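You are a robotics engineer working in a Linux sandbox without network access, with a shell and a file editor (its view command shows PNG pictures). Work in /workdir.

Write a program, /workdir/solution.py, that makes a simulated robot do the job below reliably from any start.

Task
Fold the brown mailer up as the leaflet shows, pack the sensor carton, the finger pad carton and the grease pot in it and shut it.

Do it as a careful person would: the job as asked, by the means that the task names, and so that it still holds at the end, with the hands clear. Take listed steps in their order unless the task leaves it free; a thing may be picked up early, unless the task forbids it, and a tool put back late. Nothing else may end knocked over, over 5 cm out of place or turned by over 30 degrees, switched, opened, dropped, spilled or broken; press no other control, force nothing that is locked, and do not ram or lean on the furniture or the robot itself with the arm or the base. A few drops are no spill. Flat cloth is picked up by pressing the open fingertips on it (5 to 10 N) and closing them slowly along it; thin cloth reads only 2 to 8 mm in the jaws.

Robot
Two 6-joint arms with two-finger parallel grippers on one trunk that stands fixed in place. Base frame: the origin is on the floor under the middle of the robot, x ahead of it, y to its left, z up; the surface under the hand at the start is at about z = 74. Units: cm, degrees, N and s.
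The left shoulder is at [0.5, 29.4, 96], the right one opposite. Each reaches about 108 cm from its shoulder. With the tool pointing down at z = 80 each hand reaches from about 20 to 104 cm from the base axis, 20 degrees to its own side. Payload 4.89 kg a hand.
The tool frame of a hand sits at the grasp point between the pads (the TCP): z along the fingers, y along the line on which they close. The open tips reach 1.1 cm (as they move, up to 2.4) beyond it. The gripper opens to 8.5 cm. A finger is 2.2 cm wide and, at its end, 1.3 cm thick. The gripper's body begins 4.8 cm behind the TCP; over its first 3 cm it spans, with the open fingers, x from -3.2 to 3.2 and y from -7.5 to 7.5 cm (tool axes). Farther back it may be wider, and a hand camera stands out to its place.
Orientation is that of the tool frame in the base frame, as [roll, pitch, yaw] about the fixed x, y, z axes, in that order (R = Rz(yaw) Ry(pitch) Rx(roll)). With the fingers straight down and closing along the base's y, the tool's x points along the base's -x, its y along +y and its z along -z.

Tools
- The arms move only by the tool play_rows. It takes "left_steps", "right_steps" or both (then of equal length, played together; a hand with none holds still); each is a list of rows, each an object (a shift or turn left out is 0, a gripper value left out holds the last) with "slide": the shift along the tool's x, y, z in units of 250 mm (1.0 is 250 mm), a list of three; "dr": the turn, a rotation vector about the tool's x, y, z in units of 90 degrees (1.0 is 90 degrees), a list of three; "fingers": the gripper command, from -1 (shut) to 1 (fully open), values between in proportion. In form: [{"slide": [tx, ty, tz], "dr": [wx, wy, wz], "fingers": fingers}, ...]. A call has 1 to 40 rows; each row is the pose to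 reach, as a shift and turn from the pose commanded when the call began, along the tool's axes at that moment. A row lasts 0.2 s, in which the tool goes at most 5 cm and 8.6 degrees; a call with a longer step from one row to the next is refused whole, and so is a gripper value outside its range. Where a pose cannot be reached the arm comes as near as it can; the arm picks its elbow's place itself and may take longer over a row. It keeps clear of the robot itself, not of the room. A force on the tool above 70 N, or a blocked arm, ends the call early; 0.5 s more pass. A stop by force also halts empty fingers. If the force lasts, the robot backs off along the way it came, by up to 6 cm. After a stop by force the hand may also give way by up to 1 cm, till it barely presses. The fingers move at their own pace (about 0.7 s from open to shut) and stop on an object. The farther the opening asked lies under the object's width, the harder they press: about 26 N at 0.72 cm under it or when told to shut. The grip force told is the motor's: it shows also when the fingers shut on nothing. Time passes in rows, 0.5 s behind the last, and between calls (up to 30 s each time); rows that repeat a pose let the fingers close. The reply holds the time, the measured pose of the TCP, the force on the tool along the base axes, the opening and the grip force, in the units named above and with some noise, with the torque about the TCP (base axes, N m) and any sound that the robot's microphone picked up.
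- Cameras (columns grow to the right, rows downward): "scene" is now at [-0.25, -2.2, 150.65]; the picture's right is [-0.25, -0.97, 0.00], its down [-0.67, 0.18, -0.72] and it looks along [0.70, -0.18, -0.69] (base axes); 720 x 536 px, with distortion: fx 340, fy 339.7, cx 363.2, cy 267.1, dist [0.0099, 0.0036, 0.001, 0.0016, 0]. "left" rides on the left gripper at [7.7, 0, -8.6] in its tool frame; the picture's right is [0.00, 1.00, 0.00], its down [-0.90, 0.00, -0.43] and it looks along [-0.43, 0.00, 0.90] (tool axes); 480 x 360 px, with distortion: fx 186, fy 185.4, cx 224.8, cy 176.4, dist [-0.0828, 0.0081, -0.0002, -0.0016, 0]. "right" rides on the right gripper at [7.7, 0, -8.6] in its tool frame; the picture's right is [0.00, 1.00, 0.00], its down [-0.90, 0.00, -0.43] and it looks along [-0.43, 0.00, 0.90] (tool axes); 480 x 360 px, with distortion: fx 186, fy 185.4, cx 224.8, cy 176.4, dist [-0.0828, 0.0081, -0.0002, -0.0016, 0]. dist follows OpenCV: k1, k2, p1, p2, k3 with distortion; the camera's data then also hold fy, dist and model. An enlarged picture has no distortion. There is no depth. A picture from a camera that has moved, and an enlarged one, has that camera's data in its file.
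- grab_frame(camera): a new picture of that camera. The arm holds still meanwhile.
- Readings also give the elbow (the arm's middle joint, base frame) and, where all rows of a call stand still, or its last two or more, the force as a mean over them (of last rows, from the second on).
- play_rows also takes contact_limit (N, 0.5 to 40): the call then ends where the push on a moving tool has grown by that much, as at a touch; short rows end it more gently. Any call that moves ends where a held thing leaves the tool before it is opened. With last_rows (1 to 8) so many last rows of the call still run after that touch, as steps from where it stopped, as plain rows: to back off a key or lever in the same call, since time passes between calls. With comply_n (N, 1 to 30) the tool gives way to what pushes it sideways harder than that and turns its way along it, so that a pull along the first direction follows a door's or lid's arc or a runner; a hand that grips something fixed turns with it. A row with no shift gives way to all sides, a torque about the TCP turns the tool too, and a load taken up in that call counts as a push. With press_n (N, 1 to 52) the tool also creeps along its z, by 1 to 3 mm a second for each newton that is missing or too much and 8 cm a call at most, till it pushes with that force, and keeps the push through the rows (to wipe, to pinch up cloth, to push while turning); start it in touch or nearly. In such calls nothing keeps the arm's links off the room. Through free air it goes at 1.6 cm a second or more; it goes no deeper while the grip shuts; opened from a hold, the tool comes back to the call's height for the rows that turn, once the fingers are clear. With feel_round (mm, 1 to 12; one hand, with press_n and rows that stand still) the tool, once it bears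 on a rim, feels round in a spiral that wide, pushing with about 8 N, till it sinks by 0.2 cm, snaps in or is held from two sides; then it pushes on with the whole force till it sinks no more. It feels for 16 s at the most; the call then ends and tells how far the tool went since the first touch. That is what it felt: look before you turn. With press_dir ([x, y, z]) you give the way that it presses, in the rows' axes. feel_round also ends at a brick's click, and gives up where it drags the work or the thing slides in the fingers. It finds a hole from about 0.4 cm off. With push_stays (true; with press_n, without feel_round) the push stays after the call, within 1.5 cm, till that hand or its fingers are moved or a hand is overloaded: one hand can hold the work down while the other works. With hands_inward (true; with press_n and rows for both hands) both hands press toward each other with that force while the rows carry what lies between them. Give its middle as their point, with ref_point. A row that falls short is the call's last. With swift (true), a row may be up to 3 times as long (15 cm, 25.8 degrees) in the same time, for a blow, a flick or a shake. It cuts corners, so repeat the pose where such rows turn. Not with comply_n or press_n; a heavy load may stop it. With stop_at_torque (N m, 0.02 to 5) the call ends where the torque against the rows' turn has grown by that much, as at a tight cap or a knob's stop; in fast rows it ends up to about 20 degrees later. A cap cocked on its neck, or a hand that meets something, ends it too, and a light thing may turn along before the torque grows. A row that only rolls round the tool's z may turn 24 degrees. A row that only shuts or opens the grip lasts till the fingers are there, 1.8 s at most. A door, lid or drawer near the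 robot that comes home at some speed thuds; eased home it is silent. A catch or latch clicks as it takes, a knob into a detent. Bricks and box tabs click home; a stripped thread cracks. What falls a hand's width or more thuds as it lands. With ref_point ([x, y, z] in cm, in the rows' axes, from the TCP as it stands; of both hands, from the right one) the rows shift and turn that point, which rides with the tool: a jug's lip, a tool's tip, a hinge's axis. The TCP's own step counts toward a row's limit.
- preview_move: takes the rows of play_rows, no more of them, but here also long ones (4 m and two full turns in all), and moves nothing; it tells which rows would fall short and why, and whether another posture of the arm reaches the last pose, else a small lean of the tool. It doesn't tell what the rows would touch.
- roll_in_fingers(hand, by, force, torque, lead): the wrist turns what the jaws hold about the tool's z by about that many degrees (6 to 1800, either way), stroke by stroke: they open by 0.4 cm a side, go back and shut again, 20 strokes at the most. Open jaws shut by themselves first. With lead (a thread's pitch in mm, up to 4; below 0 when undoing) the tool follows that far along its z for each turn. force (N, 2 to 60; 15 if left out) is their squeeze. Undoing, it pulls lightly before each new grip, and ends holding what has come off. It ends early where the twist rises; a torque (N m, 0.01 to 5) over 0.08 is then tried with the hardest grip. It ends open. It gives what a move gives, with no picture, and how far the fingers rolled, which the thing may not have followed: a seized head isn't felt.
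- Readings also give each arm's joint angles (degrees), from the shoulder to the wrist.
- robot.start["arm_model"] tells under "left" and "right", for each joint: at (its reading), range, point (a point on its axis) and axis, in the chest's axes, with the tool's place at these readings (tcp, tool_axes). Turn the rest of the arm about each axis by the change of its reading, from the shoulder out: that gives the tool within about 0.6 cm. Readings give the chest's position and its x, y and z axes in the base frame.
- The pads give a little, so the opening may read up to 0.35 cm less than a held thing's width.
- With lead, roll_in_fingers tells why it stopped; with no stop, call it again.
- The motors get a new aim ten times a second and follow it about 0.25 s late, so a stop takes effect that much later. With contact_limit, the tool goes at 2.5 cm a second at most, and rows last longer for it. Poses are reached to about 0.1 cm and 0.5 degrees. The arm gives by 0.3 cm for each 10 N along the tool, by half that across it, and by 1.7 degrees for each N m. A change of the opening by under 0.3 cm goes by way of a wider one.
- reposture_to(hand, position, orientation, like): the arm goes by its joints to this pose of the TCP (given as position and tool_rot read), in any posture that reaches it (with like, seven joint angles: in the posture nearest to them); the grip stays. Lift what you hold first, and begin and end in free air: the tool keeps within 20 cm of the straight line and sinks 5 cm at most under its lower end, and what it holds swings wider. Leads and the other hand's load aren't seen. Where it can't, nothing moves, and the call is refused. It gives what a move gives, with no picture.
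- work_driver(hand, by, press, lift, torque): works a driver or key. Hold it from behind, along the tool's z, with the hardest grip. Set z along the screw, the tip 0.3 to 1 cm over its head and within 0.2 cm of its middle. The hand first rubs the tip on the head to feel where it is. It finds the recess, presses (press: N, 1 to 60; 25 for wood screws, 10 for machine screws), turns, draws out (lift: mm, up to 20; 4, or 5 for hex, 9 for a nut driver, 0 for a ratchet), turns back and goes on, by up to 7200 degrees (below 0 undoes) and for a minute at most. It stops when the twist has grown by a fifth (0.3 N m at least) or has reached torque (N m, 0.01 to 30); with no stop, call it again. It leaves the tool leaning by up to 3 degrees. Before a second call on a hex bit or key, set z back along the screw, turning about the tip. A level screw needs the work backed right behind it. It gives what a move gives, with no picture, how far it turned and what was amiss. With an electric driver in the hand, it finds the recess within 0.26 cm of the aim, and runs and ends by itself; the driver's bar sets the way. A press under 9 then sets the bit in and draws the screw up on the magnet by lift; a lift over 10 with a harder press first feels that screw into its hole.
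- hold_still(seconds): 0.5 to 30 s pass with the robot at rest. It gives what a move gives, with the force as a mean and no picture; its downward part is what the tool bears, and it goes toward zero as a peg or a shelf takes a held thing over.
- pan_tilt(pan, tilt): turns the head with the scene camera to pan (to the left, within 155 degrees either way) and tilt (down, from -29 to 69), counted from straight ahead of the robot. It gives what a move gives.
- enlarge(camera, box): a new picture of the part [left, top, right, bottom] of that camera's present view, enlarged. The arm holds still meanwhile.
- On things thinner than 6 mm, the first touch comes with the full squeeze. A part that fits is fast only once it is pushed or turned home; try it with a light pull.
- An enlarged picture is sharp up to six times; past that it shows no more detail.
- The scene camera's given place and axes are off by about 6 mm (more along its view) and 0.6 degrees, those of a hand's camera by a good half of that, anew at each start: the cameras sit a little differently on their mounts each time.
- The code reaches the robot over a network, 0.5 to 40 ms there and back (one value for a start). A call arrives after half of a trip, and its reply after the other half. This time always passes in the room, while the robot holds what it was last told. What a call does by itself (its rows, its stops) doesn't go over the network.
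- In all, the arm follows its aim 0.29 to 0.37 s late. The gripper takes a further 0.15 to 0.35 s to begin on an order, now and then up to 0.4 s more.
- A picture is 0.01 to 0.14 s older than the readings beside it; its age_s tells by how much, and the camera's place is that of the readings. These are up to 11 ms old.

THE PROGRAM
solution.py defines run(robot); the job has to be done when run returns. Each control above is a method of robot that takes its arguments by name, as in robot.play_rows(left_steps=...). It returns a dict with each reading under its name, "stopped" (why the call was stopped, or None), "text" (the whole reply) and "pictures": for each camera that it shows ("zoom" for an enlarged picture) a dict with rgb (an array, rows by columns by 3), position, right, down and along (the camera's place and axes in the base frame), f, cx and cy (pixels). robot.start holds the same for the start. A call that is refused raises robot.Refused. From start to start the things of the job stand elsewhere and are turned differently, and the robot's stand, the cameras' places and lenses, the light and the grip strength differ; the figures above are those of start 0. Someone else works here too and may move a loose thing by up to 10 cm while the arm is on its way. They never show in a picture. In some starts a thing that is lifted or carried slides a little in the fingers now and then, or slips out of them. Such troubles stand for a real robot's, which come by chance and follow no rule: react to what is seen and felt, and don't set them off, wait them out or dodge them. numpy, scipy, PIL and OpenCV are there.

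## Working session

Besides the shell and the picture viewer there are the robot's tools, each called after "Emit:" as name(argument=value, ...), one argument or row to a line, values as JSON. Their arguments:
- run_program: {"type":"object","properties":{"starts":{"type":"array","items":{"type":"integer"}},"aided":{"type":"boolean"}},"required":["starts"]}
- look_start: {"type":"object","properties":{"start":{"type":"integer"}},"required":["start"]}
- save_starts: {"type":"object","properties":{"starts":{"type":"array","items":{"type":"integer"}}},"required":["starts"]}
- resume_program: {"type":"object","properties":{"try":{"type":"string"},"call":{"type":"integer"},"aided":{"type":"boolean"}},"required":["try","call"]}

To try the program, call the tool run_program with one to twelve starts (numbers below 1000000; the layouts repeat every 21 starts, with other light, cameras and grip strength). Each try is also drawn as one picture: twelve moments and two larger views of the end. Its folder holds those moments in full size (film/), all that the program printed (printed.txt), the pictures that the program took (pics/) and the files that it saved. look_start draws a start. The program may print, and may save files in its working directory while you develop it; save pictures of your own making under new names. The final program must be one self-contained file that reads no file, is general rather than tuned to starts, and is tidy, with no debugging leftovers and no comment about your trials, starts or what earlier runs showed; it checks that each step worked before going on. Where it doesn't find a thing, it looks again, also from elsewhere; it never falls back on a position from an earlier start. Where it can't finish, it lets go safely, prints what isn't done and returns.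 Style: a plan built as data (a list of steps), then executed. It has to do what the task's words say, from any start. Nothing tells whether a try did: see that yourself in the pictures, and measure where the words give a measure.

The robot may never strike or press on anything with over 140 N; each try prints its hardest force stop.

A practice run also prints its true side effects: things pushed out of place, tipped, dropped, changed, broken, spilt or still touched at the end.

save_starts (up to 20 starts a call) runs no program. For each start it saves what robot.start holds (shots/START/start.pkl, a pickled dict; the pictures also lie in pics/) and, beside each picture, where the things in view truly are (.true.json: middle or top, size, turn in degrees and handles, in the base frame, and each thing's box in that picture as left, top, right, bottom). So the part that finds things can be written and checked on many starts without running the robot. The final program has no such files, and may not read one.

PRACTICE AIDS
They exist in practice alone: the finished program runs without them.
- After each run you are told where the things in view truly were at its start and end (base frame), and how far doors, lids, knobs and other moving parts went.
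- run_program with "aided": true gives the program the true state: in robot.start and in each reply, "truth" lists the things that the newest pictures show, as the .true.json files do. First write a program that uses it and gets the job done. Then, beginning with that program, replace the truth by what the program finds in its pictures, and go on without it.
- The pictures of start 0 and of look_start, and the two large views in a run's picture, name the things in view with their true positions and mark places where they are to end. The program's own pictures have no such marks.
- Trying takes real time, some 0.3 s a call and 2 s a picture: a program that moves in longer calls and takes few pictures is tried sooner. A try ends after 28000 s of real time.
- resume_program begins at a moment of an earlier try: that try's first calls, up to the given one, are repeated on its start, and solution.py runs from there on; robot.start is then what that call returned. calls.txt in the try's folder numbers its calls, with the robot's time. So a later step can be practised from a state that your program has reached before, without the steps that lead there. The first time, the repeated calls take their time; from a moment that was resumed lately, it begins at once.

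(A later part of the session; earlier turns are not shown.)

```bash
cd /workdir; sed -n 330,750p src/f_job.py
```

```text
                self.carry(side, item, way)
                return math.dist(self.where(item)[:2], spot[:2]) < 2.5
        raise Trouble(f'there is no way to move the {item.name}')

    def arrange(self):
        """Moves the items that are in the way, and slides the blank to where it will be folded."""
        parked = []
        for _ in range(4 * TRIES):
            there = math.dist(self.frame[:2], self.goal[:2]) < 1.2 and abs(wrap(self.frame.yaw - self.goal.yaw)) < 3
            path, side, pose = ([self.frame], None, None) if there else choose_slide(self.table, self.frame, self.goal)
            taken = distance_to(footprint(self.goal, {})) < 4.5
            taken |= np.any([footprint(frame, {}) for frame in path], 0)
            to_move = [item for item in ITEMS
                       if on_grid(distance_to(taken), [self.where(item)]) < (1 if item in parked else 5)]
            if to_move:
                if self.park(to_move[0], taken):
                    parked.append(to_move[0])
            elif there:
                return
            else:
                self.slide(side, pose, path)
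        raise Trouble('the blank does not stay where it can be folded')

    def bring_near(self):
        """Moves those items that could not be taken upright once the lid stands in the way."""
        for item in ITEMS:
            for _ in range(TRIES):
                if (choose_grasp(item, self.where(item), self.table, self.obstacles(item, LID_STANDING), True)
                        or self.park(item, distance_to(footprint(self.frame, {})) < 4.5)):
                    break
        self.arrange()

    def slide(self, side, pose, path):
        """Drags the blank along a path of frames under the fingertips, unless it has been moved meanwhile."""
        rig, planned = self.rig, self.frame
        self.go_home(-side)
        self.travel({side: pose.raised(14)}, 20)
        self.find_mailer(camera=NAMES[side])
        if math.dist(planned[:2], self.frame[:2]) > 2.5 or abs(wrap(planned.yaw - self.frame.yaw)) > 5:
            return
        self.move(side, [pose.shifted(UP * 1.2)], 3., hold=1)
        rig.touch(side)
        options = rig.pressing(side, 20.)
        rig.move(side, [rig.aims[side]], hold=3, **options)
        depth = rig.aims[side].p[2] - self.frame.place(pose).p[2]
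        rig.move(side, [frame.place(pose).shifted(UP * depth) for frame in path], 1.2, 5., hold=1, **options)
        self.frame = min(path, key=lambda frame: np.linalg.norm(frame.point(pose.p) - rig.aims[side].p))
        rig.let_go(side)
        show(self, 'slid')  #D
        self.move(side, [pose.raised(20)], hold=2)
        self.find_mailer(camera=NAMES[side])

    # Folding

    def feel_edge(self, side, level, beyond):
        """Skims a finger over the table toward a flat flap's edge; gives how far out of place that is, or None.

        beyond gives the hand's pose for a distance beyond the edge and a height.
        """
        self.move(side, [beyond(.9, .5)], 1.5, hold=2)
        self.rig.sync(side)
        height = .03
        for distance in (.7, .45, *np.arange(-.25, -1.3, -.2)):
            self.move(side, [beyond(distance, height)], .3, hold=2)
            force = self.force(side)
            clearance = self.rig.pose(side).p[2] - self.frame.place(beyond(0, 0)).p[2]
            feel.append(f'{clearance:.2f}/{force[2]:.0f}')  #D
            if distance < 0 and force @ level > 3:
                return distance + force @ level / 30
            height = max(-.25, height + (force[2] / 40 if force[2] > 1.5 else .02 - clearance))
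        return None

    def lift_flap(self, side, hinge, out, length, finger, drift=(0, 0)):
        """Creases a flat flap by friction on its edge, gets under it and lifts it to 50 degrees.

        finger gives the hand's pose for a point of contact. The result gives the pose for any angle of the flap.
        """
        hinge, level = np.array([*hinge, 0.]), spoke(out, 0)

        def beyond(distance, height):
            return finger(hinge + level * (length + distance) + UP * height)

        def under(angle):
            centre = pivot + np.array([*drift, 0]) * np.clip((angle - 70) / 50, 0, 1)
            point = centre + spoke(out, angle) * (length - (angle > 90))
            sink = np.interp(angle, [45, 90], [.7, 1]) if angle <= 90 else np.interp(angle, [90, 180], [0, .15])
            return finger(np.append(point[:2], max(.12, point[2] - sink)))

        edge = self.feel_edge(side, level, beyond)
        note('   feel', *feel); feel.clear()  #D
        pivot, creased = hinge + level * (edge or 0.), edge is None
        if not creased:
            radius = length - .35 - .12 * self.attempt
            arc = [finger(pivot + spoke(out, angle) * radius - UP * .03)
                   for angle in (0, 0, 1.5, 3.5, 6, 9, 13, 18, 24, 30, 36, 42)]
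            self.move(side, arc, hold=2)
            show(self, f'42 {edge:.2f}')  #D
            creased = self.force(side) @ spoke(out, 42) > 2.5
            self.move(side, [arc[-1].shifted(level * 1.2 - UP * .8), beyond(edge + .7, 1.), beyond(edge + .5, .15)], 1.,
                      hold=1)
        self.move(side, [under(angle) for angle in (0, 8, 13, 18, 24, 30, 36, 43, 50)], hold=3)
        show(self, '50')  #D
        if not creased and self.force(side) @ level < 1:
            raise Trouble('the flap did not lift')
        return under

    def take_lid(self, side, u, grip):
        """Pinches the tuck flap, stands the lid upright by it, and slides the fingers down to a grip on the lid."""
        wall = self.folds.get('back wall', 0.)
        lid = wall + self.folds.get('lid', 0.)
        lean = 90 - lid - self.folds['tuck flap']

        def on_flap(part, opening=0., short=1.4):
            angles = wall + (86 - wall) * part, lid + (92 - lid) * part + 12 * sin(180 * part)
            return over_ridge(side, u, *angles, -short, lean * (1 - part), opening)

        above = on_flap(0, 7., 6.5)
        self.travel({side: above}, above.tip[2] + 1)
        self.move(side, [on_flap(0, 7.)], 1.5, hold=1)
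        self.pinch(side, [on_flap(0, opening) for opening in (5, 3, 1.5, 0)])
        self.move(side, [on_flap(part) for part in np.linspace(0, 1, 11)], 1.8, hold=1)
        self.move(side, [on_flap(1, .9)], hold=2)
        self.move(side, [grip._replace(opening=.9)], .8, 5., hold=1)
        self.pinch(side, [grip])

    def raise_back_wall(self):
        """Lifts the lid by its tuck flap, then folds the back wall far over, since its crease springs back."""
        side = self.near

        def finger(point):
            return pushing(point, (0, 1, 0), attitude(FRONT))

        def lid(wall, angle, opening=0.):
            return over_ridge(side, 1., wall, angle, 1.5, 90. - angle, opening)

        flat = self.folds.get('back wall', 0.) < 15
        self.travel({side: finger(np.array([side, 26., 2.])) if flat else aside(side)}, 12)
        self.hold_down(-side, standing(-side * 4.5, -3, attitude(FRONT, 35, [-side * .7, -1])), 9, preload=(0, -4, 0))
        if flat:
            under = self.lift_flap(side, (side, 20.25), (0, 1), 4.85, finger)
            self.move(side, [under(angle) for angle in [*range(58, 135, 8), 135]], .8, hold=3)
            self.move(side, [under(110), under(85), under(60)], 1.8)
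            self.folds.update({'back wall': 0., 'lid': 0., 'tuck flap': 90.})
        self.take_lid(side, 1., lid(90, 90))
        over = ((95, 85), (105, 80), (120, 78), (135, 80), (148, 84), (157, 87), (165, 89))
        self.move(side, [lid(*angles) for angles in over], .8, hold=2)
        self.rig.wait(8)
        show(self, 'over')  #D
        self.move(side, [lid(*angles) for angles in ((150, 85), (130, 77), (112, 70), (98, 64))], 1.2)
        self.move(side, [lid(98, 64, 4.)], hold=3)
        self.move(side, [lid(98, 64, 4.).backed(8)], 1.5)
        self.folds.update(LID_STANDING)
        self.let_go()
        self.travel({side: aside(side)}, 22)
        self.stand_back()

    def raise_front_wall(self):
        side = self.near

        def finger(point):
            return pushing(point, (0, -1, 0), attitude(FRONT))

        self.travel({side: finger(np.array([side * 7.6, -8, 5.]))}, 9)
        self.hold_down(-side, standing(-side * 3.5, 2.7, attitude(FRONT, 33, [-side, -.15])), 9, preload=(0, 4, 0))
        under = self.lift_flap(side, (side * 2.6, -5.1), FRONT, 5.2, finger, (side * 4, 0))
        self.move(side, [under(angle) for angle in [*range(58, 157, 8), 157]], .8, hold=3)
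        self.rig.wait(7)
        show(self, 'over')  #D
        self.move(side, [under(angle) for angle in (150, 130, 110, 90, 70)] + [under(70).raised(8)], 1.5)
        self.folds.update({'left front ear': -32, 'right front ear': -32})
        self.stand_back()

    def fold_ears(self, side):
        """Bends both ears at one end far inward, so that they spring back to square."""
        self.hold_down(-side, flap_holder(-side), 8)
        for end in (1, -1):
            sweep, back = ear_sweep(side, end), behind_ear(side, end, 125)
            self.travel({side: sweep[0]}, 8)
            self.move(side, sweep[1:], 1.2, hold=2)
            self.rig.wait(4)
            show(self, 'ear over')  #D
            self.move(side, [behind_ear(side, end, 145), back, back.raised(7.5)], 1.2, hold=2)
        self.stand_back()

    def crease_side_wall(self, side):
        """Raises a side wall by its inner half and breaks the two creases of its top."""
        rig, out = self.rig, (side, 0)

        def finger(point):
            return outer_pad(side, point, 5, 5.)

        def on_inner(outer, inner, along=5.6, opening=0., up=.35):
            point = np.array([side * 9.08, -.5, CARD / 2]) + along * spoke(out, outer) + up * spoke(out, inner)
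            return outer_pad(side, point, 90 - inner, opening)

        self.hold_down(-side, floor_holder(-side), 8, preload=(side * 4, 0, 0))
        self.travel({side: finger(np.array([side * 20.6, -2.5, 2.]))}, 9)
        self.lift_flap(side, (side * 14.52, -2.5), out, 5.33, finger)
        self.move(side, [on_inner(0, 58, 5.7, 5, 3.6), on_inner(0, 66, 5.7, 4, 2.8)], .8, hold=1)
        self.pinch(side, [on_inner(0, 66, 5.6, 3, 1.8)] + [on_inner(0, 66, 5.5, opening, 1.2) for opening in (2, 1, 0)],
                   .8, 4)
        up = ((15, 72), (30, 82), (45, 90), (60, 96), (75, 101), (86, 104))
        self.move(side, [on_inner(*angles) for angles in up], .8, hold=2)
        rig.wait(5)
        show(self, 'up')  #D
        self.pinch(side, [on_inner(outer, 106) for outer in (72, 58, 44)], .8, 1)
        touched = None
        for along in np.arange(5.4, 3.7, -.2):
            self.move(side, [on_inner(44, 106, along)], .5, hold=2)
            push, at = self.force(side) @ spoke(out, 44), self.frame.local(rig.pose(side).p) @ spoke(out, 44)
            if touched is None and push > 4:
                touched = at
            if push > 35 or touched is not None and touched - at > .6:
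                break
        if touched is None:
            raise Trouble('the side wall gave no resistance')
        rig.wait(4)
        show(self, f'compressed {along:.1f}')  #D
        self.move(side, [on_inner(47, 106, 5.2), on_inner(47, 106, 5.2, 3)], .5, hold=3)
        self.move(side, [on_inner(47, 106, 5.2, 3, 7)], 2., hold=1)
        self.folds.update({f'{NAMES[side]} {name}': angle
                           for name, angle in (('outer wall', 45), ('wall top', 58), ('inner wall', -8))})
        show(self, 'off')  #D

    def lock_side_wall(self, side):
        """Rolls a creased side wall over the ears between the fingers and works its tab into the floor's slot.

        The tab rides on the floor till it drops in, so the fingers rise as they shut and then draw the wall down.
        """
        rig = self.rig
        self.hold_down(-side, floor_holder(-side), 8, 22.)
        clicks = rig.clicks
        for _ in range(TRIES):
            self.travel({side: astride_wall(side, 3.4, 45, 4.5, 9)}, 11)
            self.move(side, [astride_wall(side, 3.4, 45, 4.5)], .8, hold=2)
            show(self, 'V')  #D
            for stage in ((3.2, 30, 4.3), (3., 15, 4.), (2.2, 0, 3.6), (1.2, 0, 3.2), (1., 0, 2.2)):
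                self.move(side, [astride_wall(side, *stage)], .6, 5., hold=1)
            show(self, 'astride')  #D
            closing = [astride_wall(side, 1.3, 0, 1.6), astride_wall(side, 1.6, 0, 1.1), round_wall(side, 1.9, .7),
                       round_wall(side, 2.2, 0.)]
            self.move(side, closing, .15, hold=3)
            show(self, f'shut o{rig.pose(side).opening:.2f}')  #D
            if rig.clicks == clicks:
                self.move(side, [round_wall(side, 1.2, 0.)], .15, hold=2)
                show(self, f'down o{rig.pose(side).opening:.2f}')  #D
            self.move(side, [round_wall(side, 2., 3.)], .3, hold=3)
            self.move(side, [round_wall(side, 7., 3.)], 2.)
            show(self, 'open')  #D
            if rig.clicks == clicks:
                self.move(side, [tip_at([side * 8.2, 0, 6.4], attitude(FRONT))], hold=4)
                self.move(side, [tip_at([side * 8.2, 0, 4.75], attitude(FRONT))], .2, hold=3)
                show(self, 'top')  #D
            if rig.clicks > clicks:
                self.folds.update({f'{NAMES[side]} wall top': 90, f'{NAMES[side]} inner wall': 90})
                self.stand_back()
                return
        raise Trouble("the side wall's tab did not click home")

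    # Packing

    def pack(self, item, u, end=None):
        self.put_in(item, u)
        if end:
            self.push_aside(item, end)

    def put_in(self, item, u):
        """Puts an item on the mailer's floor at u."""
        for _ in range(3 * TRIES):
            place = self.place_of(item)
            show(self, f'at {np.round(place[:2], 1)}')  #D
            if math.dist(place[:2], (u, .4)) < 1.5:
                return
            side = self.pick(item, upright=True)
            if side is None and is_inside(self.place_of(item)):
                return
            if side is None:
                self.park(item, distance_to(footprint(self.frame, self.folds)) < 4)
                continue
            start = self.rig.aims[side]
            rise, round_end = start.p[2] - self.frame.z + CARD + .05, math.copysign(22, self.place_of(item)[0])
            end, before, corner = (self.frame.place(Pose(np.array([*spot, rise]), attitude(FRONT), 0.))
                                   for spot in ((u, .4), (u, -11), (round_end, -9)))
            way = [start.shifted(UP * 6.6), None] if is_inside(self.place_of(item)) else (
                self.clear_way(side, start, before, 6.6, [corner]))
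            if way is None:
                raise Trouble(f'there is no way to carry the {item.name}')
            self.carry(side, item, way[:-1] + [end.shifted(UP * 6.6), end])
        raise Trouble(f'the {item.name} does not stay in the mailer')

    def push_aside(self, item, end):
        """Pushes a packed carton toward an end of the mailer, short of where the lid's wing comes down."""
        side = min(NAMES, key=lambda each: np.linalg.norm(self.rig.aims[each].p - self.frame.origin))

        def finger(u, v, z):
            return tip_at([end * u, v, z], attitude(FRONT))

        for _ in range(TRIES + 1):
            self.see_inside(item, side, finger(2, 1, 13)._replace(opening=8.5))
            (u, v, _), askew = self.place_of(item), self.table.items[item].yaw - self.frame.yaw
            half = (item.width * abs(cos(askew)) + item.length * abs(sin(askew))) / 2
            show(self, f'aside {u:.1f} {v:.1f} {half:.1f}')  #D
            if end * u + half > 6.7:
                return
            entry, v = end * u - half - 2.1, np.clip(v, -1.5, 1.5)
            self.move(side, [finger(entry, v, 9)], hold=4)
            self.move(side, [finger(entry, v, 3.2)], 2.5, hold=1)
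            if not self.rig.move(side, [self.frame.place(finger(entry, v, 1.15))], .5, contact_limit=4.):
                self.move(side, [finger(7.5 - 2 * half - 1.3, v, 1.15)], .5, hold=2)
                self.move(side, [finger(7.5 - 2 * half - 1.9, v, 1.4)], .5)
        raise Trouble(f'the {item.name} does not slide aside')

    def see_inside(self, item, side, lookout):
        """Makes sure, with the camera of a hand at a pose over the mailer, that an item lies in it."""
        for _ in range(TRIES):
            if np.linalg.norm(self.rig.aims[side].p - self.frame.point(lookout.p)) > .5:
                self.travel({side: lookout}, 13)
            there = self.locate(item, side)
            if not is_inside(self.place_of(item)):
                break
            if there:
                return
            self.go_home(-side)
        raise Trouble(f'the {item.name} is not seen in the mailer')

    def check_packing(self):
        self.stand_back(14)
        for item in ITEMS:
            self.see_inside(item, self.near, tip_at([0, 1, 14], attitude(FRONT), 8.5))
        self.stand_back(14)

    # Shutting

    def hold_rim(self):
        self.hold_down(-self.near, rim_holder(-self.near), 9, 22.)

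    def hand_over(self, side):
        """This hand takes the upright lid from the other one."""
        ready = on_lid(side, 3.)
        self.move(side, [ready.backed(8).shifted([side * 6, 0, 0]), ready.backed(7.5), ready], 2., hold=1)
        self.pinch(side, [on_lid(side)], hold=4)
        self.move(-side, [on_lid(-side, 3.)], hold=3)
        self.move(-side, [on_lid(-side, 3.).backed(7.5), on_lid(-side).backed(8).shifted([-side * 10, 0, 0])], 2.)

    def bend_wing(self, side):
        first, last = behind_wing(side, 0), behind_wing(side, 75)
        self.rig.move(side, [self.rig.aims[side].raised(self.frame.z + 10)], 3.)
        self.move(side, [first.shifted([side * du, dv, dz]) for du, dv, dz in ((5, -3, 2), (3.5, 1, 0), (0, 1, 0))], 3.,
                  hold=1)
        self.move(side, [behind_wing(side, angle) for angle in [*range(0, 136, 15), 147]], .8, hold=1)
        self.rig.wait(8)
        show(self, 'wing over')  #D
        self.move(side, [behind_wing(side, angle) for angle in (135, 115, 95)] + [last, last.shifted([side * 6, -2, 2])],
                  1.5, hold=1)

    def fold_lid_flaps(self):
        """Holds the lid upright with one hand while the other bends a wing, then bends the tuck flap."""
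        side = self.near
        self.find_mailer(['lid', 'tuck flap'])
        self.hold_rim()
        self.take_lid(side, 3., on_lid(side))
        self.let_go()
        for each in (-side, side):
            self.bend_wing(each)
            self.hand_over(each)
        self.folds.update({'lid': 0, 'tuck flap': 0, 'left lid wing': 88, 'right lid wing': 88})
        self.hold_rim()
        self.move(side, [on_lid(side, .9)], hold=2)
        self.move(side, [on_tuck(side, 90, 0, .9)], .8, 5., hold=1)
        self.pinch(side, [on_tuck(side, 90, 0)])
        self.move(side, [on_tuck(side, 90 - 5 * k, 12 * k) for k in range(1, 11)], 1.5, hold=1)
        self.rig.wait(6)
        show(self, 'tuck over')  #D
        self.move(side, [on_tuck(side, 40 + 6 * k, 120 - 10 * k) for k in range(1, 6)], 1.5, hold=1)
        self.move(side, [on_tuck(side, 70, 70, 4.)], hold=3)
        self.move(side, [on_tuck(side, 70, 70, 4.).backed(6.2)], 1.5, hold=1)
        self.travel({side: aside(side)}, 22)

    def shut_lid(self):
        """Swings the lid down, squeezes the tuck flap so that it passes inside the front wall, and presses it home."""
        side, start = self.near, min(self.folds['back wall'] + self.folds['lid'], 140)

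        def behind(lid, opening=8.4):
            return behind_lid(side, lid, np.interp(lid, [60, 110], [1.2, 3.]),
                              np.interp(lid, [110, 125, 143], [-5, -12, -20]), opening)

        def ease(poses, speed, spin, hold):
            self.move(side, poses, speed, spin, hold)
            show(self, 'shutting')  #D
            if np.linalg.norm(self.force(side)) > 12:
                raise Trouble('the lid has caught on something')

        self.hold_rim()
        self.travel({side: behind(start).shifted(spoke((0, 1), start - 90) * 1.5)}, 22)
        ease([behind(lid) for lid in np.linspace(start, max(start, 125), 9)], 1.5, 8., 1)
        ease([behind(143)], 1., 8., 1)
        ease([behind(143, opening) for opening in (7.5, 6.5, 5.7, 5.2)], 1., 8., 3)
        for lid, tuck, down in ((143, 64, 3.2), (143, 80, 2.9), (143, 98, 2.6), (144, 116, 2.3), (152, 116, 2.2),
                                (160, 114, 1.9)):
            ease([across_corner(side, lid, tuck, 3., down)], .4, 4., 2)
        ease([behind_lid(side, 163, 3., 20, 4.5)], .4, 4., 2)
        for lid, lean in ((168, 5), (175, -8), (180, -10)):
            ease([behind_lid(side, lid, 2.5, lean, 4.5)], .5, 5., 2)
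        self.rig.wait(8)
        self.rig.let_go(side)
        self.folds['tuck flap'] = 90
        self.square_front(side)
        self.stand_back(12)

    def square_front(self, side):
        """Pushes the front wall upright again, which the tuck flap has bent outward on its way in."""
        ready, home_in = (pushing(np.array([side * 3, v, 3.8]), (0, -1, 0), attitude(FRONT)) for v in (-6.6, -5.))
        self.travel({side: ready}, 9)
        show(self, 'ready')  #D
        self.rig.move(side, [self.frame.place(home_in)], .15, hold=8)
        show(self, 'squared')  #D
        self.rig.wait(3)
        self.move(side, [ready], .5, hold=1)
        show(self, 'off')  #D
```

```bash
cd /workdir; cat src/x_debug.py; cat sec; cat ot; cat sub.py; cat src/t9.py; ls runs | tail -30
```

```text
import pickle, traceback, time, os
LOG = open('log.txt', 'w')
feel = []; TRUTH = {}; SEEN = set(); NCALL = [0]; JOB = [None]; STEP = ['']
def note(*a):
    print(*[x if not isinstance(x, Frame) else f'({x.x:.1f} {x.y:.1f} {x.yaw:.1f})' for x in a], file=LOG, flush=True)
def take_truth(r):
    if r.get('truth') is not None and r.get('truth') != []:
        SEEN.clear()
        for t in r['truth']:
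            n = t['name'].replace('brown mailer ', '')
            if n in TRUTH and 'now' not in t and 'inside' not in n and math.dist(t['centre'], TRUTH[n]['centre']) > 1.5 and JOB[0] and min(math.dist(r.get(h + '_position', (0, 0, 0)), t['centre']) for h in ('left', 'right')) > (16 if 'mailer' in n else 4) and 'left_position' in r:
                note(f'#{NCALL[0]} JUMP', n, TRUTH[n]['centre'], t['centre'], np.round(r['left_position']), np.round(r['right_position']))
            TRUTH[n] = t; SEEN.add(n)
def noted(rig, tool, r):
    NCALL[0] += 1; take_truth(r)
    if r.get('stopped') and 'changed by' not in r['stopped']: note(f'#{NCALL[0]}   stop:', r['stopped'][11:75])
    extra = [l for l in r['text'].split('\n') if 'heard' in l or 'short' in l]
    if extra: note('   !!', ' | '.join(extra)[:160])
def true_frame():
    m = TRUTH.get('brown mailer')
    if not m: return None
    A = [[0, 0]]; B = [m['centre'][:2]]
    for k, uv in {'left outer wall': (-9.08, 0), 'right outer wall': (9.08, 0), 'front wall': (0, -5.1), 'back wall': (0, 5.1)}.items():
        if k in SEEN: A.append(uv); B.append(TRUTH[k]['pivot'][:2])
    A = np.array(A) @ [1, 1j]; B = np.array(B) @ [1, 1j]
    w = np.sum((B - B.mean()) * np.conj(A - A.mean())) + 70 * np.exp(1j * math.radians(m['yaw'])); w /= abs(w); c = B.mean() - w * A.mean()
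    return Frame(c.real, c.imag, 74., math.degrees(np.angle(w)))
LAST = {}
def show(job, tag):
    rig = job.rig; out = [f"#{NCALL[0]} {rig.reading['t']:.0f}s {tag}"]; F = job.frame
    for s in NAMES:
        f = job.force(s)
        if np.linalg.norm(f - LAST.get(s, 0)) > 2.5: out.append(f"{NAMES[s][0]}F[{f[0]:.0f} {f[1]:.0f} {f[2]:.0f}]"); LAST[s] = f
    for s in NAMES:
        if rig.reading[NAMES[s] + '_finger_force'] > 3 and tag.startswith('pinch') and rig.pose(s).opening > .05: out.append(f"{NAMES[s][0]}o{rig.pose(s).opening:.2f}")
    for k, t in sorted(TRUTH.items()):
        if 'now' in t and k in SEEN and abs(t['now'] - LAST.get(k, 0)) >= 2.5:
            LAST[k] = t['now']; out.append(''.join(w[0] for w in k.split()).upper() + f"={t['now']:.0f}")
    T = true_frame()
    if T:
        e = [*F.local(T.origin)[:2], wrap(T.yaw - F.yaw)]
        if tag.startswith(('found', 'calib', 'survey')) or np.abs((np.array(e) - LAST.get('e', 0)) / [1, 1, 5]).max() > .18:
            out.append(f'e[{e[0]:.2f} {e[1]:.2f} {e[2]:.1f}]'); LAST['e'] = np.array(e)
        for it in ITEMS:
            if it.name in SEEN:
                t = TRUTH[it.name]; q = T.local(t['centre'])
                if abs(q[0]) < 11 and abs(q[1]) < 8 and np.linalg.norm(q - LAST.get(it, 99)) > .3:
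                    LAST[it] = q; out.append(f"{it.name[0]}({q[0]:.1f} {q[1]:.1f} {q[2]:.1f} {wrap(t['yaw'] - T.yaw, 180):.0f})")
    note(*out)
def sighted(job, item, camera, fit, frame):
    t = TRUTH.get(item.name); e = ''
    if t and frame: e = f"e[{frame.x - t['centre'][0]:.2f} {frame.y - t['centre'][1]:.2f} {0 if item.round else wrap(frame.yaw - t['yaw'], 180):.0f}]"
    note(f'#{NCALL[0]} sight {item.name[0]} {camera} {fit:.2f}', frame, e)
def seen(rig, camera, picture, balls):
    job = JOB[0]
    pickle.dump(dict(camera=camera, picture={k: v for k, v in picture.items() if k != 'rgb'}, png=cv2.imencode('.png', np.asarray(picture['rgb']))[1], balls=balls, mount=rig.mounts[camera],
                     truth=dict(TRUTH), true=true_frame() and tuple(true_frame()), step=STEP[0], frame=job.frame and tuple(job.frame), folds=dict(job.folds)), open(f'view_{NCALL[0]:03d}_{camera}.pkl', 'wb'))
def unsafe(rig, paths):
    poses = dict(rig.aims); g = 99
    for k in range(max(map(len, paths.values()))):
        poses.update({side: path[k] for side, path in paths.items() if k < len(path)}); g = min(g, gap(*(arm_balls(s, p) for s, p in poses.items())))
    note('UNSAFE gap', round(g, 1), [(s, round(min(posture(s, p).spare for p in v), 1), round(max(abs(posture(s, p).roll) for p in v))) for s, v in paths.items()])
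def failed(job, trouble):
    note('TROUBLE', trouble, [f'{f.name}:{f.lineno}' for f in traceback.extract_tb(trouble.__traceback__)][1:])
    if job.frame: show(job, 'failed')
def ended(job):
    if job.frame: show(job, 'end')
def skip(job, index, step):
    if JOB[0] is None:
        JOB[0] = job; take_truth(job.rig.robot.start)
        if RESUME:
            st = pickle.loads(RESUME); NCALL[0] = st['ncall']; LAST['from'] = st['index']
            job.frame, job.goal, job.near, job.folds = Frame(*st['frame']), Frame(*st['goal']), st['near'], st['folds']
            job.table = Table(np.unpackbits(st['top'])[:GRID[..., 0].size].reshape(GRID.shape[:2]) > 0, {ITEMS[i]: Frame(*f) for i, f in st['items0']})
            job.table.items = {ITEMS[i]: Frame(*f) for i, f in st['items']}
            job.rig.mounts = st['mounts']; job.rig.lenses = {c: dict(l, rgb=np.zeros(l['rgb'], np.uint8)) for c, l in st['lenses'].items()}
            job.rig.lens_poses = {s: Pose(*p) for s, p in st['lens_poses'].items()}; job.rig.aims = {s: Pose(*p) for s, p in st['aims'].items()}
    if index < LAST.get('from', 0) or index > UNTIL: return True
    STEP[0] = step.name; note(f'== {index} {step.name} at call {NCALL[0]}')
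    if job.table:
        LAST.setdefault('items0', [(ITEMS.index(i), tuple(f)) for i, f in job.table.items.items()])
        pickle.dump(dict(ncall=NCALL[0], index=index, frame=tuple(job.frame), goal=tuple(job.goal), near=job.near, folds=job.folds, top=np.packbits(job.table.bare), items0=LAST['items0'],
                         items=[(ITEMS.index(i), tuple(f)) for i, f in job.table.items.items()], mounts=job.rig.mounts, lenses={c: dict(l, rgb=np.shape(l['rgb'])) for c, l in job.rig.lenses.items()},
                         lens_poses={s: tuple(p) for s, p in job.rig.lens_poses.items()}, aims={s: tuple(p) for s, p in job.rig.aims.items()}), open(f'state_{index}.pkl', 'wb'))
    return False
#!/bin/bash
# sec RUN from to
awk -v a="^== $2 " -v b="^== $3 " '$0~a{p=1} $0~b{p=0} p' /workdir/runs/$1/log.txt | grep -v '^==' | sed -E 's/^#([0-9]+) [0-9]+s /\1 /; s/  +/ /g' | cut -c1-${4:-110} | tr '\n' '|'; echo
#!/bin/bash
mkdir -p /tmp/fake; cd /tmp/fake; f=$1; shift; cat /workdir/src/[a-f]_*.py /workdir/src/t_common.py /workdir/src/$f > t_$$.py; python3 t_$$.py "$@"; rm t_$$.py
def sub(p, *pairs):
    p='/workdir/src/'+p; s=open(p).read()
    for a,b in zip(pairs[::2],pairs[1::2]):
        assert s.count(a)==1,(s.count(a),a); s=s.replace(a,b)
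    open(p,'w').write(s)
exec(open('/workdir/src/g_run.py').read())
def note(*a): pass
show=noted=seen=sighted=ended=note; feel=[]
def unsafe(rig, paths):
    poses = dict(rig.aims); g = 99
    for k in range(max(map(len, paths.values()))):
        poses.update({side: path[k] for side, path in paths.items() if k < len(path)}); g = min(g, gap(*(arm_balls(s, p) for s, p in poses.items())))
    print('  UNSAFE gap', round(g, 1), [(s, round(min(posture(s, p).spare for p in v), 1), round(max(abs(posture(s, p).roll) for p in v))) for s, v in paths.items()])
class Fake:
    class Refused(Exception): pass
    def __init__(me,s):
        me.start=pickle.load(open(f'/workdir/shots/{s}/start.pkl','rb')); me.r=dict(me.start,text='',stopped=None); me.held=None; me.n=0
    def play_rows(me,**k):
        me.r=dict(me.r,stopped=None,text='click'); me.n+=1
        for sd,h in NAMES.items():
            rows=k.get(h+'_steps')
            if not rows: continue
            assert len(rows)<=40
            P=read_pose(me.r,sd); a=np.zeros(3); Q=Rotation.identity()
            for row in rows:
                q=Rotation.from_rotvec(np.array(row['dr'])*np.pi/2)
                assert np.linalg.norm(np.array(row['slide'])-a)*25<=5.001,'long'; assert (Q.inv()*q).magnitude()<=np.radians(8.601)
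                a=np.array(row['slide']); Q=q
                if 'fingers' in row: me.r[h+'_opening']=(row['fingers']+1)*4.25
            if k.get('contact_limit')==3.: a=a*.4; me.r['stopped']='touch'
            p=P.p+P.R@(a*25); me.r[h+'_position']=p.tolist(); me.r[h+'_tool_rot']=(Rotation.from_matrix(P.R)*Q).as_euler('xyz',degrees=True).tolist()
            me.r[h+'_wrist_force']=[0,0,k.get('press_n',0)]
            o=me.r[h+'_opening']
            if me.held and me.held[0]==sd:
                _,it,loc,dy=me.held; N=read_pose(me.r,sd)
                if o>it.width+.3: me.held=None
                else: me.r[h+'_opening']=it.width
                me.items[it]=Frame(*(N.p+N.R@loc)[:2],74.,heading(N.R[:,1])+dy)
            elif o<.1 and P.opening>4:
                for it,f in me.items.items():
                    if math.dist(f[:2],p[:2])<3.5 and p[2]<78: me.held=(sd,it,P.R.T@(f.origin-p),f.yaw-heading(P.R[:,1])); me.r[h+'_opening']=it.width
        return me.r
    def hold_still(me,**k): return me.r
class J(Job):
    def find_mailer(self,*a,**k): pass
    def expect(self,a): self.folds.update(a)
    def calibrate(self):
        self.travel({-self.near: aside(-self.near).shifted([-self.near * 12, 0, 6])}, 20); self.travel({self.near: tip_at([self.near*2,6,22],attitude((self.near,0)))},14); self.stand_back()
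    def pinch(self,side,poses,speed=4.5,hold=3): self.move(side,poses,speed,hold=hold)
    def force(self,side): return np.array([side*5.,0,5]) if self.step.startswith('raise and') else np.array([0,5.*(1 if 'back' in self.step else -1),0])
    def sight(self,item,*a):
        f=self.rig.robot.items[item]
        if getattr(self,'pushing',0):
            self.k=getattr(self,'k',0)+1
            if self.k%2==0: f=self.rig.robot.items[item]=Frame(*self.frame.point([5.5*(1 if item is SENSOR else -1),.4,0]),self.frame.yaw)
        self.table.items[item]=f; return True
    def push_aside(self,*a): self.pushing=1; Job.push_aside(self,*a); self.pushing=0
    def picture(self,c): pass
    def park(self,item,taken):
        a=self.table.items[item]; r=Job.park(self,item,taken); print(f' park{self.idx}:{item.name[0]}{math.dist(a[:2],self.table.items[item][:2]):.0f}',end=''); return r
fit_mailer=lambda v,f,folds,**k:(f,folds,1.)
Rig.grab=lambda self,c:None
import traceback
for s in [int(a) for a in sys.argv[1:]] or STARTS[:21]:
    V=start_views(s); T=truth(s); m=T['brown mailer']; F=Frame(*m['centre'][:2],74.,m['yaw']); t0=time.time()
    items={it:Frame(*T[it.name]['centre'][:2],74.,T[it.name]['yaw']) for it in ITEMS}
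    fake=Fake(s); fake.items=dict(items); job=J(fake); job.go_home(*NAMES); job.frame=F; job.near=near_side(F); job.table=Table(map_table(V,F),items); job.goal=choose_work_frame(job.table,F)
    print(s,end='')
    for job.idx,step in list(enumerate(PLAN))[1:]:
        job.step=step.name
        try: getattr(job,step.action.__name__)(*step.arguments); job.expect(step.creases)
        except Trouble as t: print('  TROUBLE',step.name,t,[f.name for f in traceback.extract_tb(t.__traceback__)][1:]); break
    print(' calls',fake.n,f'{time.time()-t0:.0f}s',flush=True)
042_start0
042_start1
042_start11
042_start13
042_start15
042_start2
042_start7
042_start8
043_start11
044_start105
044_start106
044_start107
044_start113
044_start116
044_start119
044_start120
044_start121
045_start11
046_start129
046_start130
046_start131
046_start132
046_start133
046_start135
046_start136
046_start137
046_start138
046_start139
046_start140
046_start143
```

```bash
cd /workdir; nproc; cat src/t19.py src/t20.py src/t_common.py
```

```text
2
for run in sorted(glob.glob('/workdir/runs/046*')):
    o=run[-3:]; n=0
    for f in sorted(glob.glob(run+'/view_*_scene.pkl')):
        d=pickle.load(open(f,'rb'))
        if not d['step'].startswith('lock') or n>2: continue
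        n+=1; v=load_file(f); F=Frame(*d['frame'])
        for e in ('left','right') if 'right' in d['step'] else ('left',):
            s=[]
            for hyp in ((90,90,90),(51,48,64)):
                fo={**d['folds'],**{f'{e} {k}':a for k,a in zip(('outer wall','wall top','inner wall'),hyp)}}
                G,_,sup=fit_mailer([v],F,fo,reaches=(.6,.4,.3)); s.append(f"{sup:.2f}/{crease_evidence(v,G,fo,e+' outer wall',hyp[0]):.1f}")
            o+=f" | {e[0]}{d['truth'][e+' outer wall']['now']:.0f} "+' '.join(s)
    print(o)
import collections
CH={'raise the front wall':['front wall'],'fold the right ears in':['right front ear','right back ear'],'fold the left ears in':['left front ear','left back ear'],
 "fold the lid's wings and tuck flap":['left lid wing','right lid wing','lid','tuck flap'],'shut the lid':['lid']}
A=np.arange(-50,121,5); res=collections.defaultdict(list); part=int(sys.argv[1]); t0=time.time()
for run in (sorted(glob.glob('/workdir/runs/046*'))+['/workdir/runs/044_start116'])[part::2]:
    last=None
    for f in sorted(glob.glob(run+'/view_*_scene.pkl')):
        d=pickle.load(open(f,'rb'))
        if d['step'] not in CH: continue
        T={k:t['now'] for k,t in d['truth'].items() if 'now' in t}; key=(d['step'],[round(T.get(n,0)/10) for n in CH[d['step']]])
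        if key==last: continue
        last=key; v=load_file(f); fo=dict(d['folds']); fo.update({n:T[n] for n in CH[d['step']] if n in T}); F=fit_mailer([v],Frame(*d['true']),fo)[0]
        for n in CH[d['step']]:
            if n not in T: continue
            e=np.array([crease_evidence(v,F,fo,n,a) for a in A]); s=np.array([fit_mailer([v],F,{**fo,n:a},reaches=(.4,))[2] for a in A]); far=abs(A-T[n])>22; nr=abs(A-T[n])<=18
            res[n+(' up' if T[n]>45 else ' flat')].append([m[nr].max()-m[far].max() for m in (e,e+10*s,e+20*s)])
pickle.dump(dict(res),open(f'/tmp/res{part}.pkl','wb'))
import pickle,glob,json,os,sys,time
from PIL import Image
def truth(s):
    T={}
    for f in glob.glob(f'/workdir/shots/{s}/pics/*.true.json'):
        for t in json.load(open(f))['things']: T[t['name']]=t
    return T
def read_pose(r,s):
    n=NAMES[s]; return Pose(np.array(r[n+'_position']),Rotation.from_euler('xyz',r[n+'_tool_rot'],degrees=True).as_matrix(),r[n+'_opening'])
def start_views(s):
    r=pickle.load(open(f'/workdir/shots/{s}/start.pkl','rb'))
    balls=np.vstack([arm_balls(k,read_pose(r,k)) for k in NAMES])
    return [View(c,r['pictures'][c],np.zeros(6),balls) for c in ('scene','left','right')]
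STARTS=sorted(map(int,os.listdir('/workdir/shots')))
def save(ims,cols,name='/workdir/v.png'):
    h=max(i.shape[0] for i in ims); w=max(i.shape[1] for i in ims); o=np.zeros((h*((len(ims)+cols-1)//cols),w*cols,3),np.uint8)
    for k,i in enumerate(ims): o[k//cols*h:k//cols*h+i.shape[0],k%cols*w:k%cols*w+i.shape[1]]=i
    Image.fromarray(o).save(name)
def overlay(v,faces,col=(0,255,0),im=None):
    if im is None: im=(v.lens['rgb']*(.6+.4*v.clear[...,None])).astype(np.uint8)
    i,n=v.silhouette(faces)
    for p in v.project(np.vstack(faces)[i]): cv2.circle(im,tuple(np.round(p).astype(int).tolist()),1,col,-1)
    return im
def load(run,call):
    f=glob.glob(f'/workdir/runs/{run}/view_{call:03d}_*.pkl')[0]; return load_file(f)
def load_file(f):
    d=pickle.load(open(f,'rb')); p=dict(d['picture'],rgb=cv2.imdecode(d['png'],1))
    v=View(d['camera'],p,d['mount'],d['balls']); v.d=d; return v
def state(run,k):
    st=pickle.load(open(f'/workdir/runs/{run}/state_{k}.pkl','rb'))
    return st,Table(np.unpackbits(st['top'])[:GRID[..., 0].size].reshape(GRID.shape[:2]) > 0, {ITEMS[i]: Frame(*f) for i, f in st['items0']})
```

```bash
cd /workdir; for r in 129 132 133; do ./sec 046_start$r 8 12 90; echo; done
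```

```text
161 held 0.93 0.46 rF[-4 -2 42] RFE=95 ROW=0| feel 0.10/-1 0.03/2 0.03/1|167 42 -0.12 rF[-2 -0 41] lF[-5 2 4] LIW=32 LWT=12|169 50 lF[-1 -1 0] LIW=37|171 pinched lF[16 -0 -1] lo0.22 LOW=11 LWT=19|173 up rF[0 0 43] lF[-0 -1 -11] LIW=13 LOW=86 LWT=4|174 pinched lF[10 -1 -10] lo0.20 LIW=33 LOW=50 LWT=22|184 compressed 3.8 rF[-0 2 41] lF[-11 -5 14] LIW=-22 LWT=78|186 off lF[-0 -0 0] LIW=2 LOW=48 LWT=43|189 held 0.95 0.49 rF[0 3 21]|191 V LBE=91 LIW=6 LOW=90 LWT=58|196 astride LIW=68 LWT=94|#197 stop: row 5 (left hand): the held thing left the tool; the commanded p|198 shut o0.63 lF[-3 -0 -5] LFE=90 LIW=102 LWT=79|199 down o0.63 lF[-2 -3 16]|201 open lF[-1 -0 -1]| !! heard: click|203 top rF[0 0 22] lF[1 -4 11] LIW=89 LWT=90|207 found 0.74 88 rF[0 -1 -1] lF[-1 -0 -0] e[-0.17 0.13 -0.3]| ex left outer wall 85 4.0/2.4|212 held 0.92 0.19 lF[2 -4 41]| feel 0.15/-1 0.05/2 0.01/2 -0.01/2|219 42 -0.31 rF[6 0 4] lF[0 -2 41] RIW=34 RWT=12|221 50 rF[2 0 0] RIW=38|223 pinched rF[-16 -1 0] lF[2 0 42] ro0.21 RIW=43 ROW=10|225 up rF[-1 -0 -10] RIW=18 ROW=85 RWT=1 e[-0.17 0.34 0.2]|226 pinched rF[-9 -1 -9] ro0.21 RIW=47 ROW=48 RWT=10|236 compressed 3.8 rF[11 -2 11] RIW=-47 ROW=46 RWT=108|238 off rF[-1 0 -0] RFE=101 RIW=-17 RWT=61|241 held 0.95 0.24 lF[1 1 22]|243 V RIW=-14 ROW=90 RWT=75|248 astride RFE=89 RIW=66 RWT=98|249 shut o0.66 rF[-7 -2 -1] lF[3 1 23] RIW=104 RWT=77|250 down o0.66 rF[-2 -3 13]|252 open rF[0 1 0] RIW=95 RWT=84| !! heard: click|254 top rF[0 -3 12] RIW=88 RWT=92|258 found 0.86 93 rF[-0 0 -0] lF[0 1 0] e[-0.29 0.02 0.2]| ex right outer wall 95 3.9/1.9|

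148 held 0.95 0.51 rF[-0 -3 42] BW=83 RFE=96 ROW=0| feel 0.07/1 0.07/2 0.01/2|154 42 -0.12 rF[1 0 42] lF[-6 -2 4] LIW=31 LWT=13|156 50 lF[-1 -0 1] LIW=37|158 pinched rF[-2 -1 42] lF[11 1 0] lo0.19 LIW=43 LOW=10|160 up lF[0 -2 -10] LIW=16 LOW=87 LWT=0|161 pinched lF[4 -3 -4] lo0.19 LIW=46 LOW=48 LWT=11|170 compressed 4.0 rF[2 1 42] lF[-10 -3 11] LIW=-49 LOW=45 LWT=112|172 off lF[-0 -0 -1] LIW=-18 LOW=48 LWT=63|175 held 0.96 0.59 rF[1 1 22]|177 V LIW=-15 LOW=90 LWT=77|182 astride BW=86 LIW=63 LWT=100|183 shut o0.67 lF[2 -3 -6] LFE=89 LIW=106 LWT=75|184 down o0.67 lF[2 -3 11]|186 open lF[1 1 -1] LIW=94 LWT=85| !! heard: click|188 top lF[-0 -1 9] LIW=91 LWT=88|192 found 0.79 88 rF[-1 1 -1] lF[-0 0 -2] e[-0.04 0.19 -0.4]| ex left outer wall 85 4.1/2.9|197 held 0.99 0.32 lF[3 -2 43]| feel 0.06/-1 0.03/1 0.04/2|203 42 -0.11 rF[4 2 4] lF[-1 -2 42] RIW=32 RWT=14|205 50 rF[2 0 -0] RIW=36|207 pinched rF[-14 1 -1] ro0.19 RIW=42 ROW=11|209 up rF[-1 -0 -10] RBE=89 RIW=16 ROW=87 RWT=1|210 pinched rF[-7 -2 -6] ro0.19 RBE=85 RIW=44 ROW=48 RWT=13|219 compressed 4.0 rF[13 -1 15] RIW=-51 ROW=45 RWT=113|221 off rF[-0 1 0] RFE=102 RIW=-20 RWT=64|224 held 1.00 0.17 lF[-1 2 23]|226 V RBE=90 RIW=-18 ROW=90 RWT=79|231 astride rF[-3 -0 -1] RFE=89 RIW=65 RWT=99|232 shut o0.65 rF[-5 1 -7] lF[2 -1 24] RIW=104 RWT=77|233 down o0.65 rF[-2 -5 14] lF[3 1 21]|235 open rF[-0 -0 1] RIW=92 RWT=87| !! heard: click|237 top rF[-0 -2 12]|241 found 0.87 92 rF[1 -0 0] lF[-0 -0 -1] e[-0.17 0.09 0.2]| ex right outer wall 95 3.8/0.6|

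151 held 0.91 0.31 rF[-0 -2 42] BW=83| feel 0.12/-0 0.08/-1 0.03/3 0.04/2|158 42 -0.23 lF[-5 0 3] LIW=31 LWT=14|160 50 lF[-1 1 0] LIW=37|162 pinched lF[12 1 -0] lo0.22 LIW=42 LOW=11|164 up lF[-0 -1 -10] LIW=17 LOW=85 LWT=1|165 pinched rF[-3 -1 41] lF[10 -0 -10] lo0.22 LIW=46 LOW=49 LWT=10|175 compressed 3.8 rF[1 1 41] lF[-14 -5 19] LIW=37 LOW=54 LWT=17|177 off lF[1 -0 -0] LIW=23 LWT=4|180 held 0.94 0.47 rF[-0 2 21]|182 V lF[-1 1 2] LBE=102 LFE=108 LIW=50 LOW=92 LWT=21|187 astride lF[3 0 -0] LBE=90 LFE=90 LIW=133 LWT=30|188 shut o0.61 rF[-2 0 23] LIW=127 LWT=52|189 down o0.61 lF[3 -4 12]|191 open lF[0 -0 0] LBE=86 LIW=75 LOW=51 LWT=28|193 top lF[-8 -1 13] LIW=68 LOW=38 LWT=53|195 V lF[-1 1 -1] LIW=54 LOW=84 LWT=30|200 astride lF[3 0 -6] LBE=89 LIW=125 LOW=90 LWT=37|201 shut o0.60 rF[1 -1 24] lF[1 -1 -1] LWT=53|202 down o0.60 rF[-1 -1 21] lF[-1 -3 12]|204 open lF[-0 -1 0] LBE=86 LIW=71 LOW=51 LWT=30|206 top lF[-6 0 14] LIW=65 LOW=41 LWT=55|208 V rF[-0 -2 23] lF[-2 -0 0] LIW=55 LOW=83 LWT=30|213 astride LBE=89 LIW=117 LOW=89 LWT=46|214 shut o0.65 lF[4 -0 1] LIW=126 LWT=53|215 down o0.59 lF[3 -3 12]|217 open lF[0 -0 0] LBE=86 LIW=70 LOW=52 LWT=30|#219 stop: row 7 (left hand): the held thing left the tool; the commanded p|220 top lF[0 -4 12] LBE=89 LIW=88 LOW=36 LWT=35|TROUBLE the side wall's tab did not click home ['lock_side_wall:1639']|220 failed|224 found 0.64 rF[-1 -0 0] lF[-1 0 0] TF=20 e[0.14 0.16 -0.4]|225 found 0.67 90 e[-0.03 0.23 -0.6]|230 held 0.90 0.22 rF[0 1 23] LBE=86 RFE=91|232 V rF[0 3 22] LIW=70 LOW=84 LWT=30|237 astride LBE=89 LIW=121 LOW=89 LWT=40|238 shut o0.64 lF[2 -2 -8] LIW=126 LWT=54|239 down o0.64 lF[0 -4 0]|241 open lF[0 0 1] LBE=86 LIW=72 LOW=52 LWT=30|243 top lF[-6 2 11] LIW=62 LOW=40 LWT=59|245 V lF[-0 1 -1] LIW=47 LOW=85 LWT=31|250 astride rF[1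 0 22] LBE=89 LIW=117 LOW=89 LWT=42|251 shut o0.60 rF[-0 0 24] lF[1 -2 -8] LIW=127 LWT=53|252 down o0.60 rF[0 2 21] lF[0 -3 7]|254 open lF[0 1 -0] LBE=86 LIW=71 LOW=52 LWT=31|#256 stop: row 7 (left hand): the held thing left the tool; the commanded p|257 top rF[-1 -0 21] lF[1 -2 11] BW=85 LIW=86 LOW=38 LWT=37|259 V lF[-2 1 -0] LBE=89 LIW=70 LOW=86 LWT=31|264 astride lF[1 -0 -0] LIW=121 LOW=89 LWT=39|#265 stop: row 6 (left hand): the held thing left the tool; the commanded p|266 shut o0.61 rF[0 -3 23] lF[-2 2 -6] LIW=127 LWT=53|267 down o0.61 lF[-5 -2 8]|269 open lF[0 -0 1] LBE=86 LFE=88 LIW=72 LOW=52 LWT=31|271 top rF[1 -0 21] lF[-0 -3 16] LBE=94 LFE=95 LIW=89 LOW=43|TROUBLE the side wall's tab did not click home ['lock_side_wall:1639']|271 failed|#273 stop: row 4 (left hand): the held thing left the tool; the commanded p|276 found 0.65 rF[0 0 0] lF[1 -0 0] e[-0.03 0.22 -0.3]|277 found 0.65 91 e[-0.01 0.21 -0.3]|282 held 0.90 0.19 rF[-0 1 21] LBE=86 LFE=90|284 V LBE=89 LIW=72 LOW=86|289 astride LIW=121 LOW=90 LWT=40|290 shut o0.61 rF[-0 -1 23] lF[-4 2 -6] LIW=125 LWT=55|291 down o0.61 lF[-3 -3 9]|293 open lF[1 -0 -1] LBE=86 LIW=73 LOW=52 LWT=31|295 top lF[0 -2 11] LBE=90 LIW=88 LOW=43 LWT=34|297 V lF[-1 1 -1] LIW=73 LOW=86 LWT=31|302 astride LIW=120 LOW=89 LWT=41|303 shut o0.59 lF[2 1 -6] LIW=127 LWT=52|304 down o0.59 lF[-2 -2 9]|306 open rF[-0 1 21] lF[-0 -0 -1] LBE=86 LIW=73 LOW=52 LWT=31|308 top lF[-6 -1 11] LIW=61 LOW=41 LWT=60|310 V lF[-1 1 -0] LIW=51 LOW=84 LWT=32|315 astride LBE=89 LIW=114 LOW=89 LWT=48|316 shut o0.61 lF[2 -1 0] LIW=126 LWT=53|317 down o0.61 lF[2 -3 9]|319 open lF[0 -1 -0] LBE=86 LIW=69 LOW=52 LWT=32|321 top lF[-6 3 11] LIW=63 LOW=39 LWT=59|TROUBLE the side wall's tab did not click home ['lock_side_wall:1639']|321 failed|325 end rF[-1 -0 0] lF[0 1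 -0] e[0.02 0.02 -0.3]|
```

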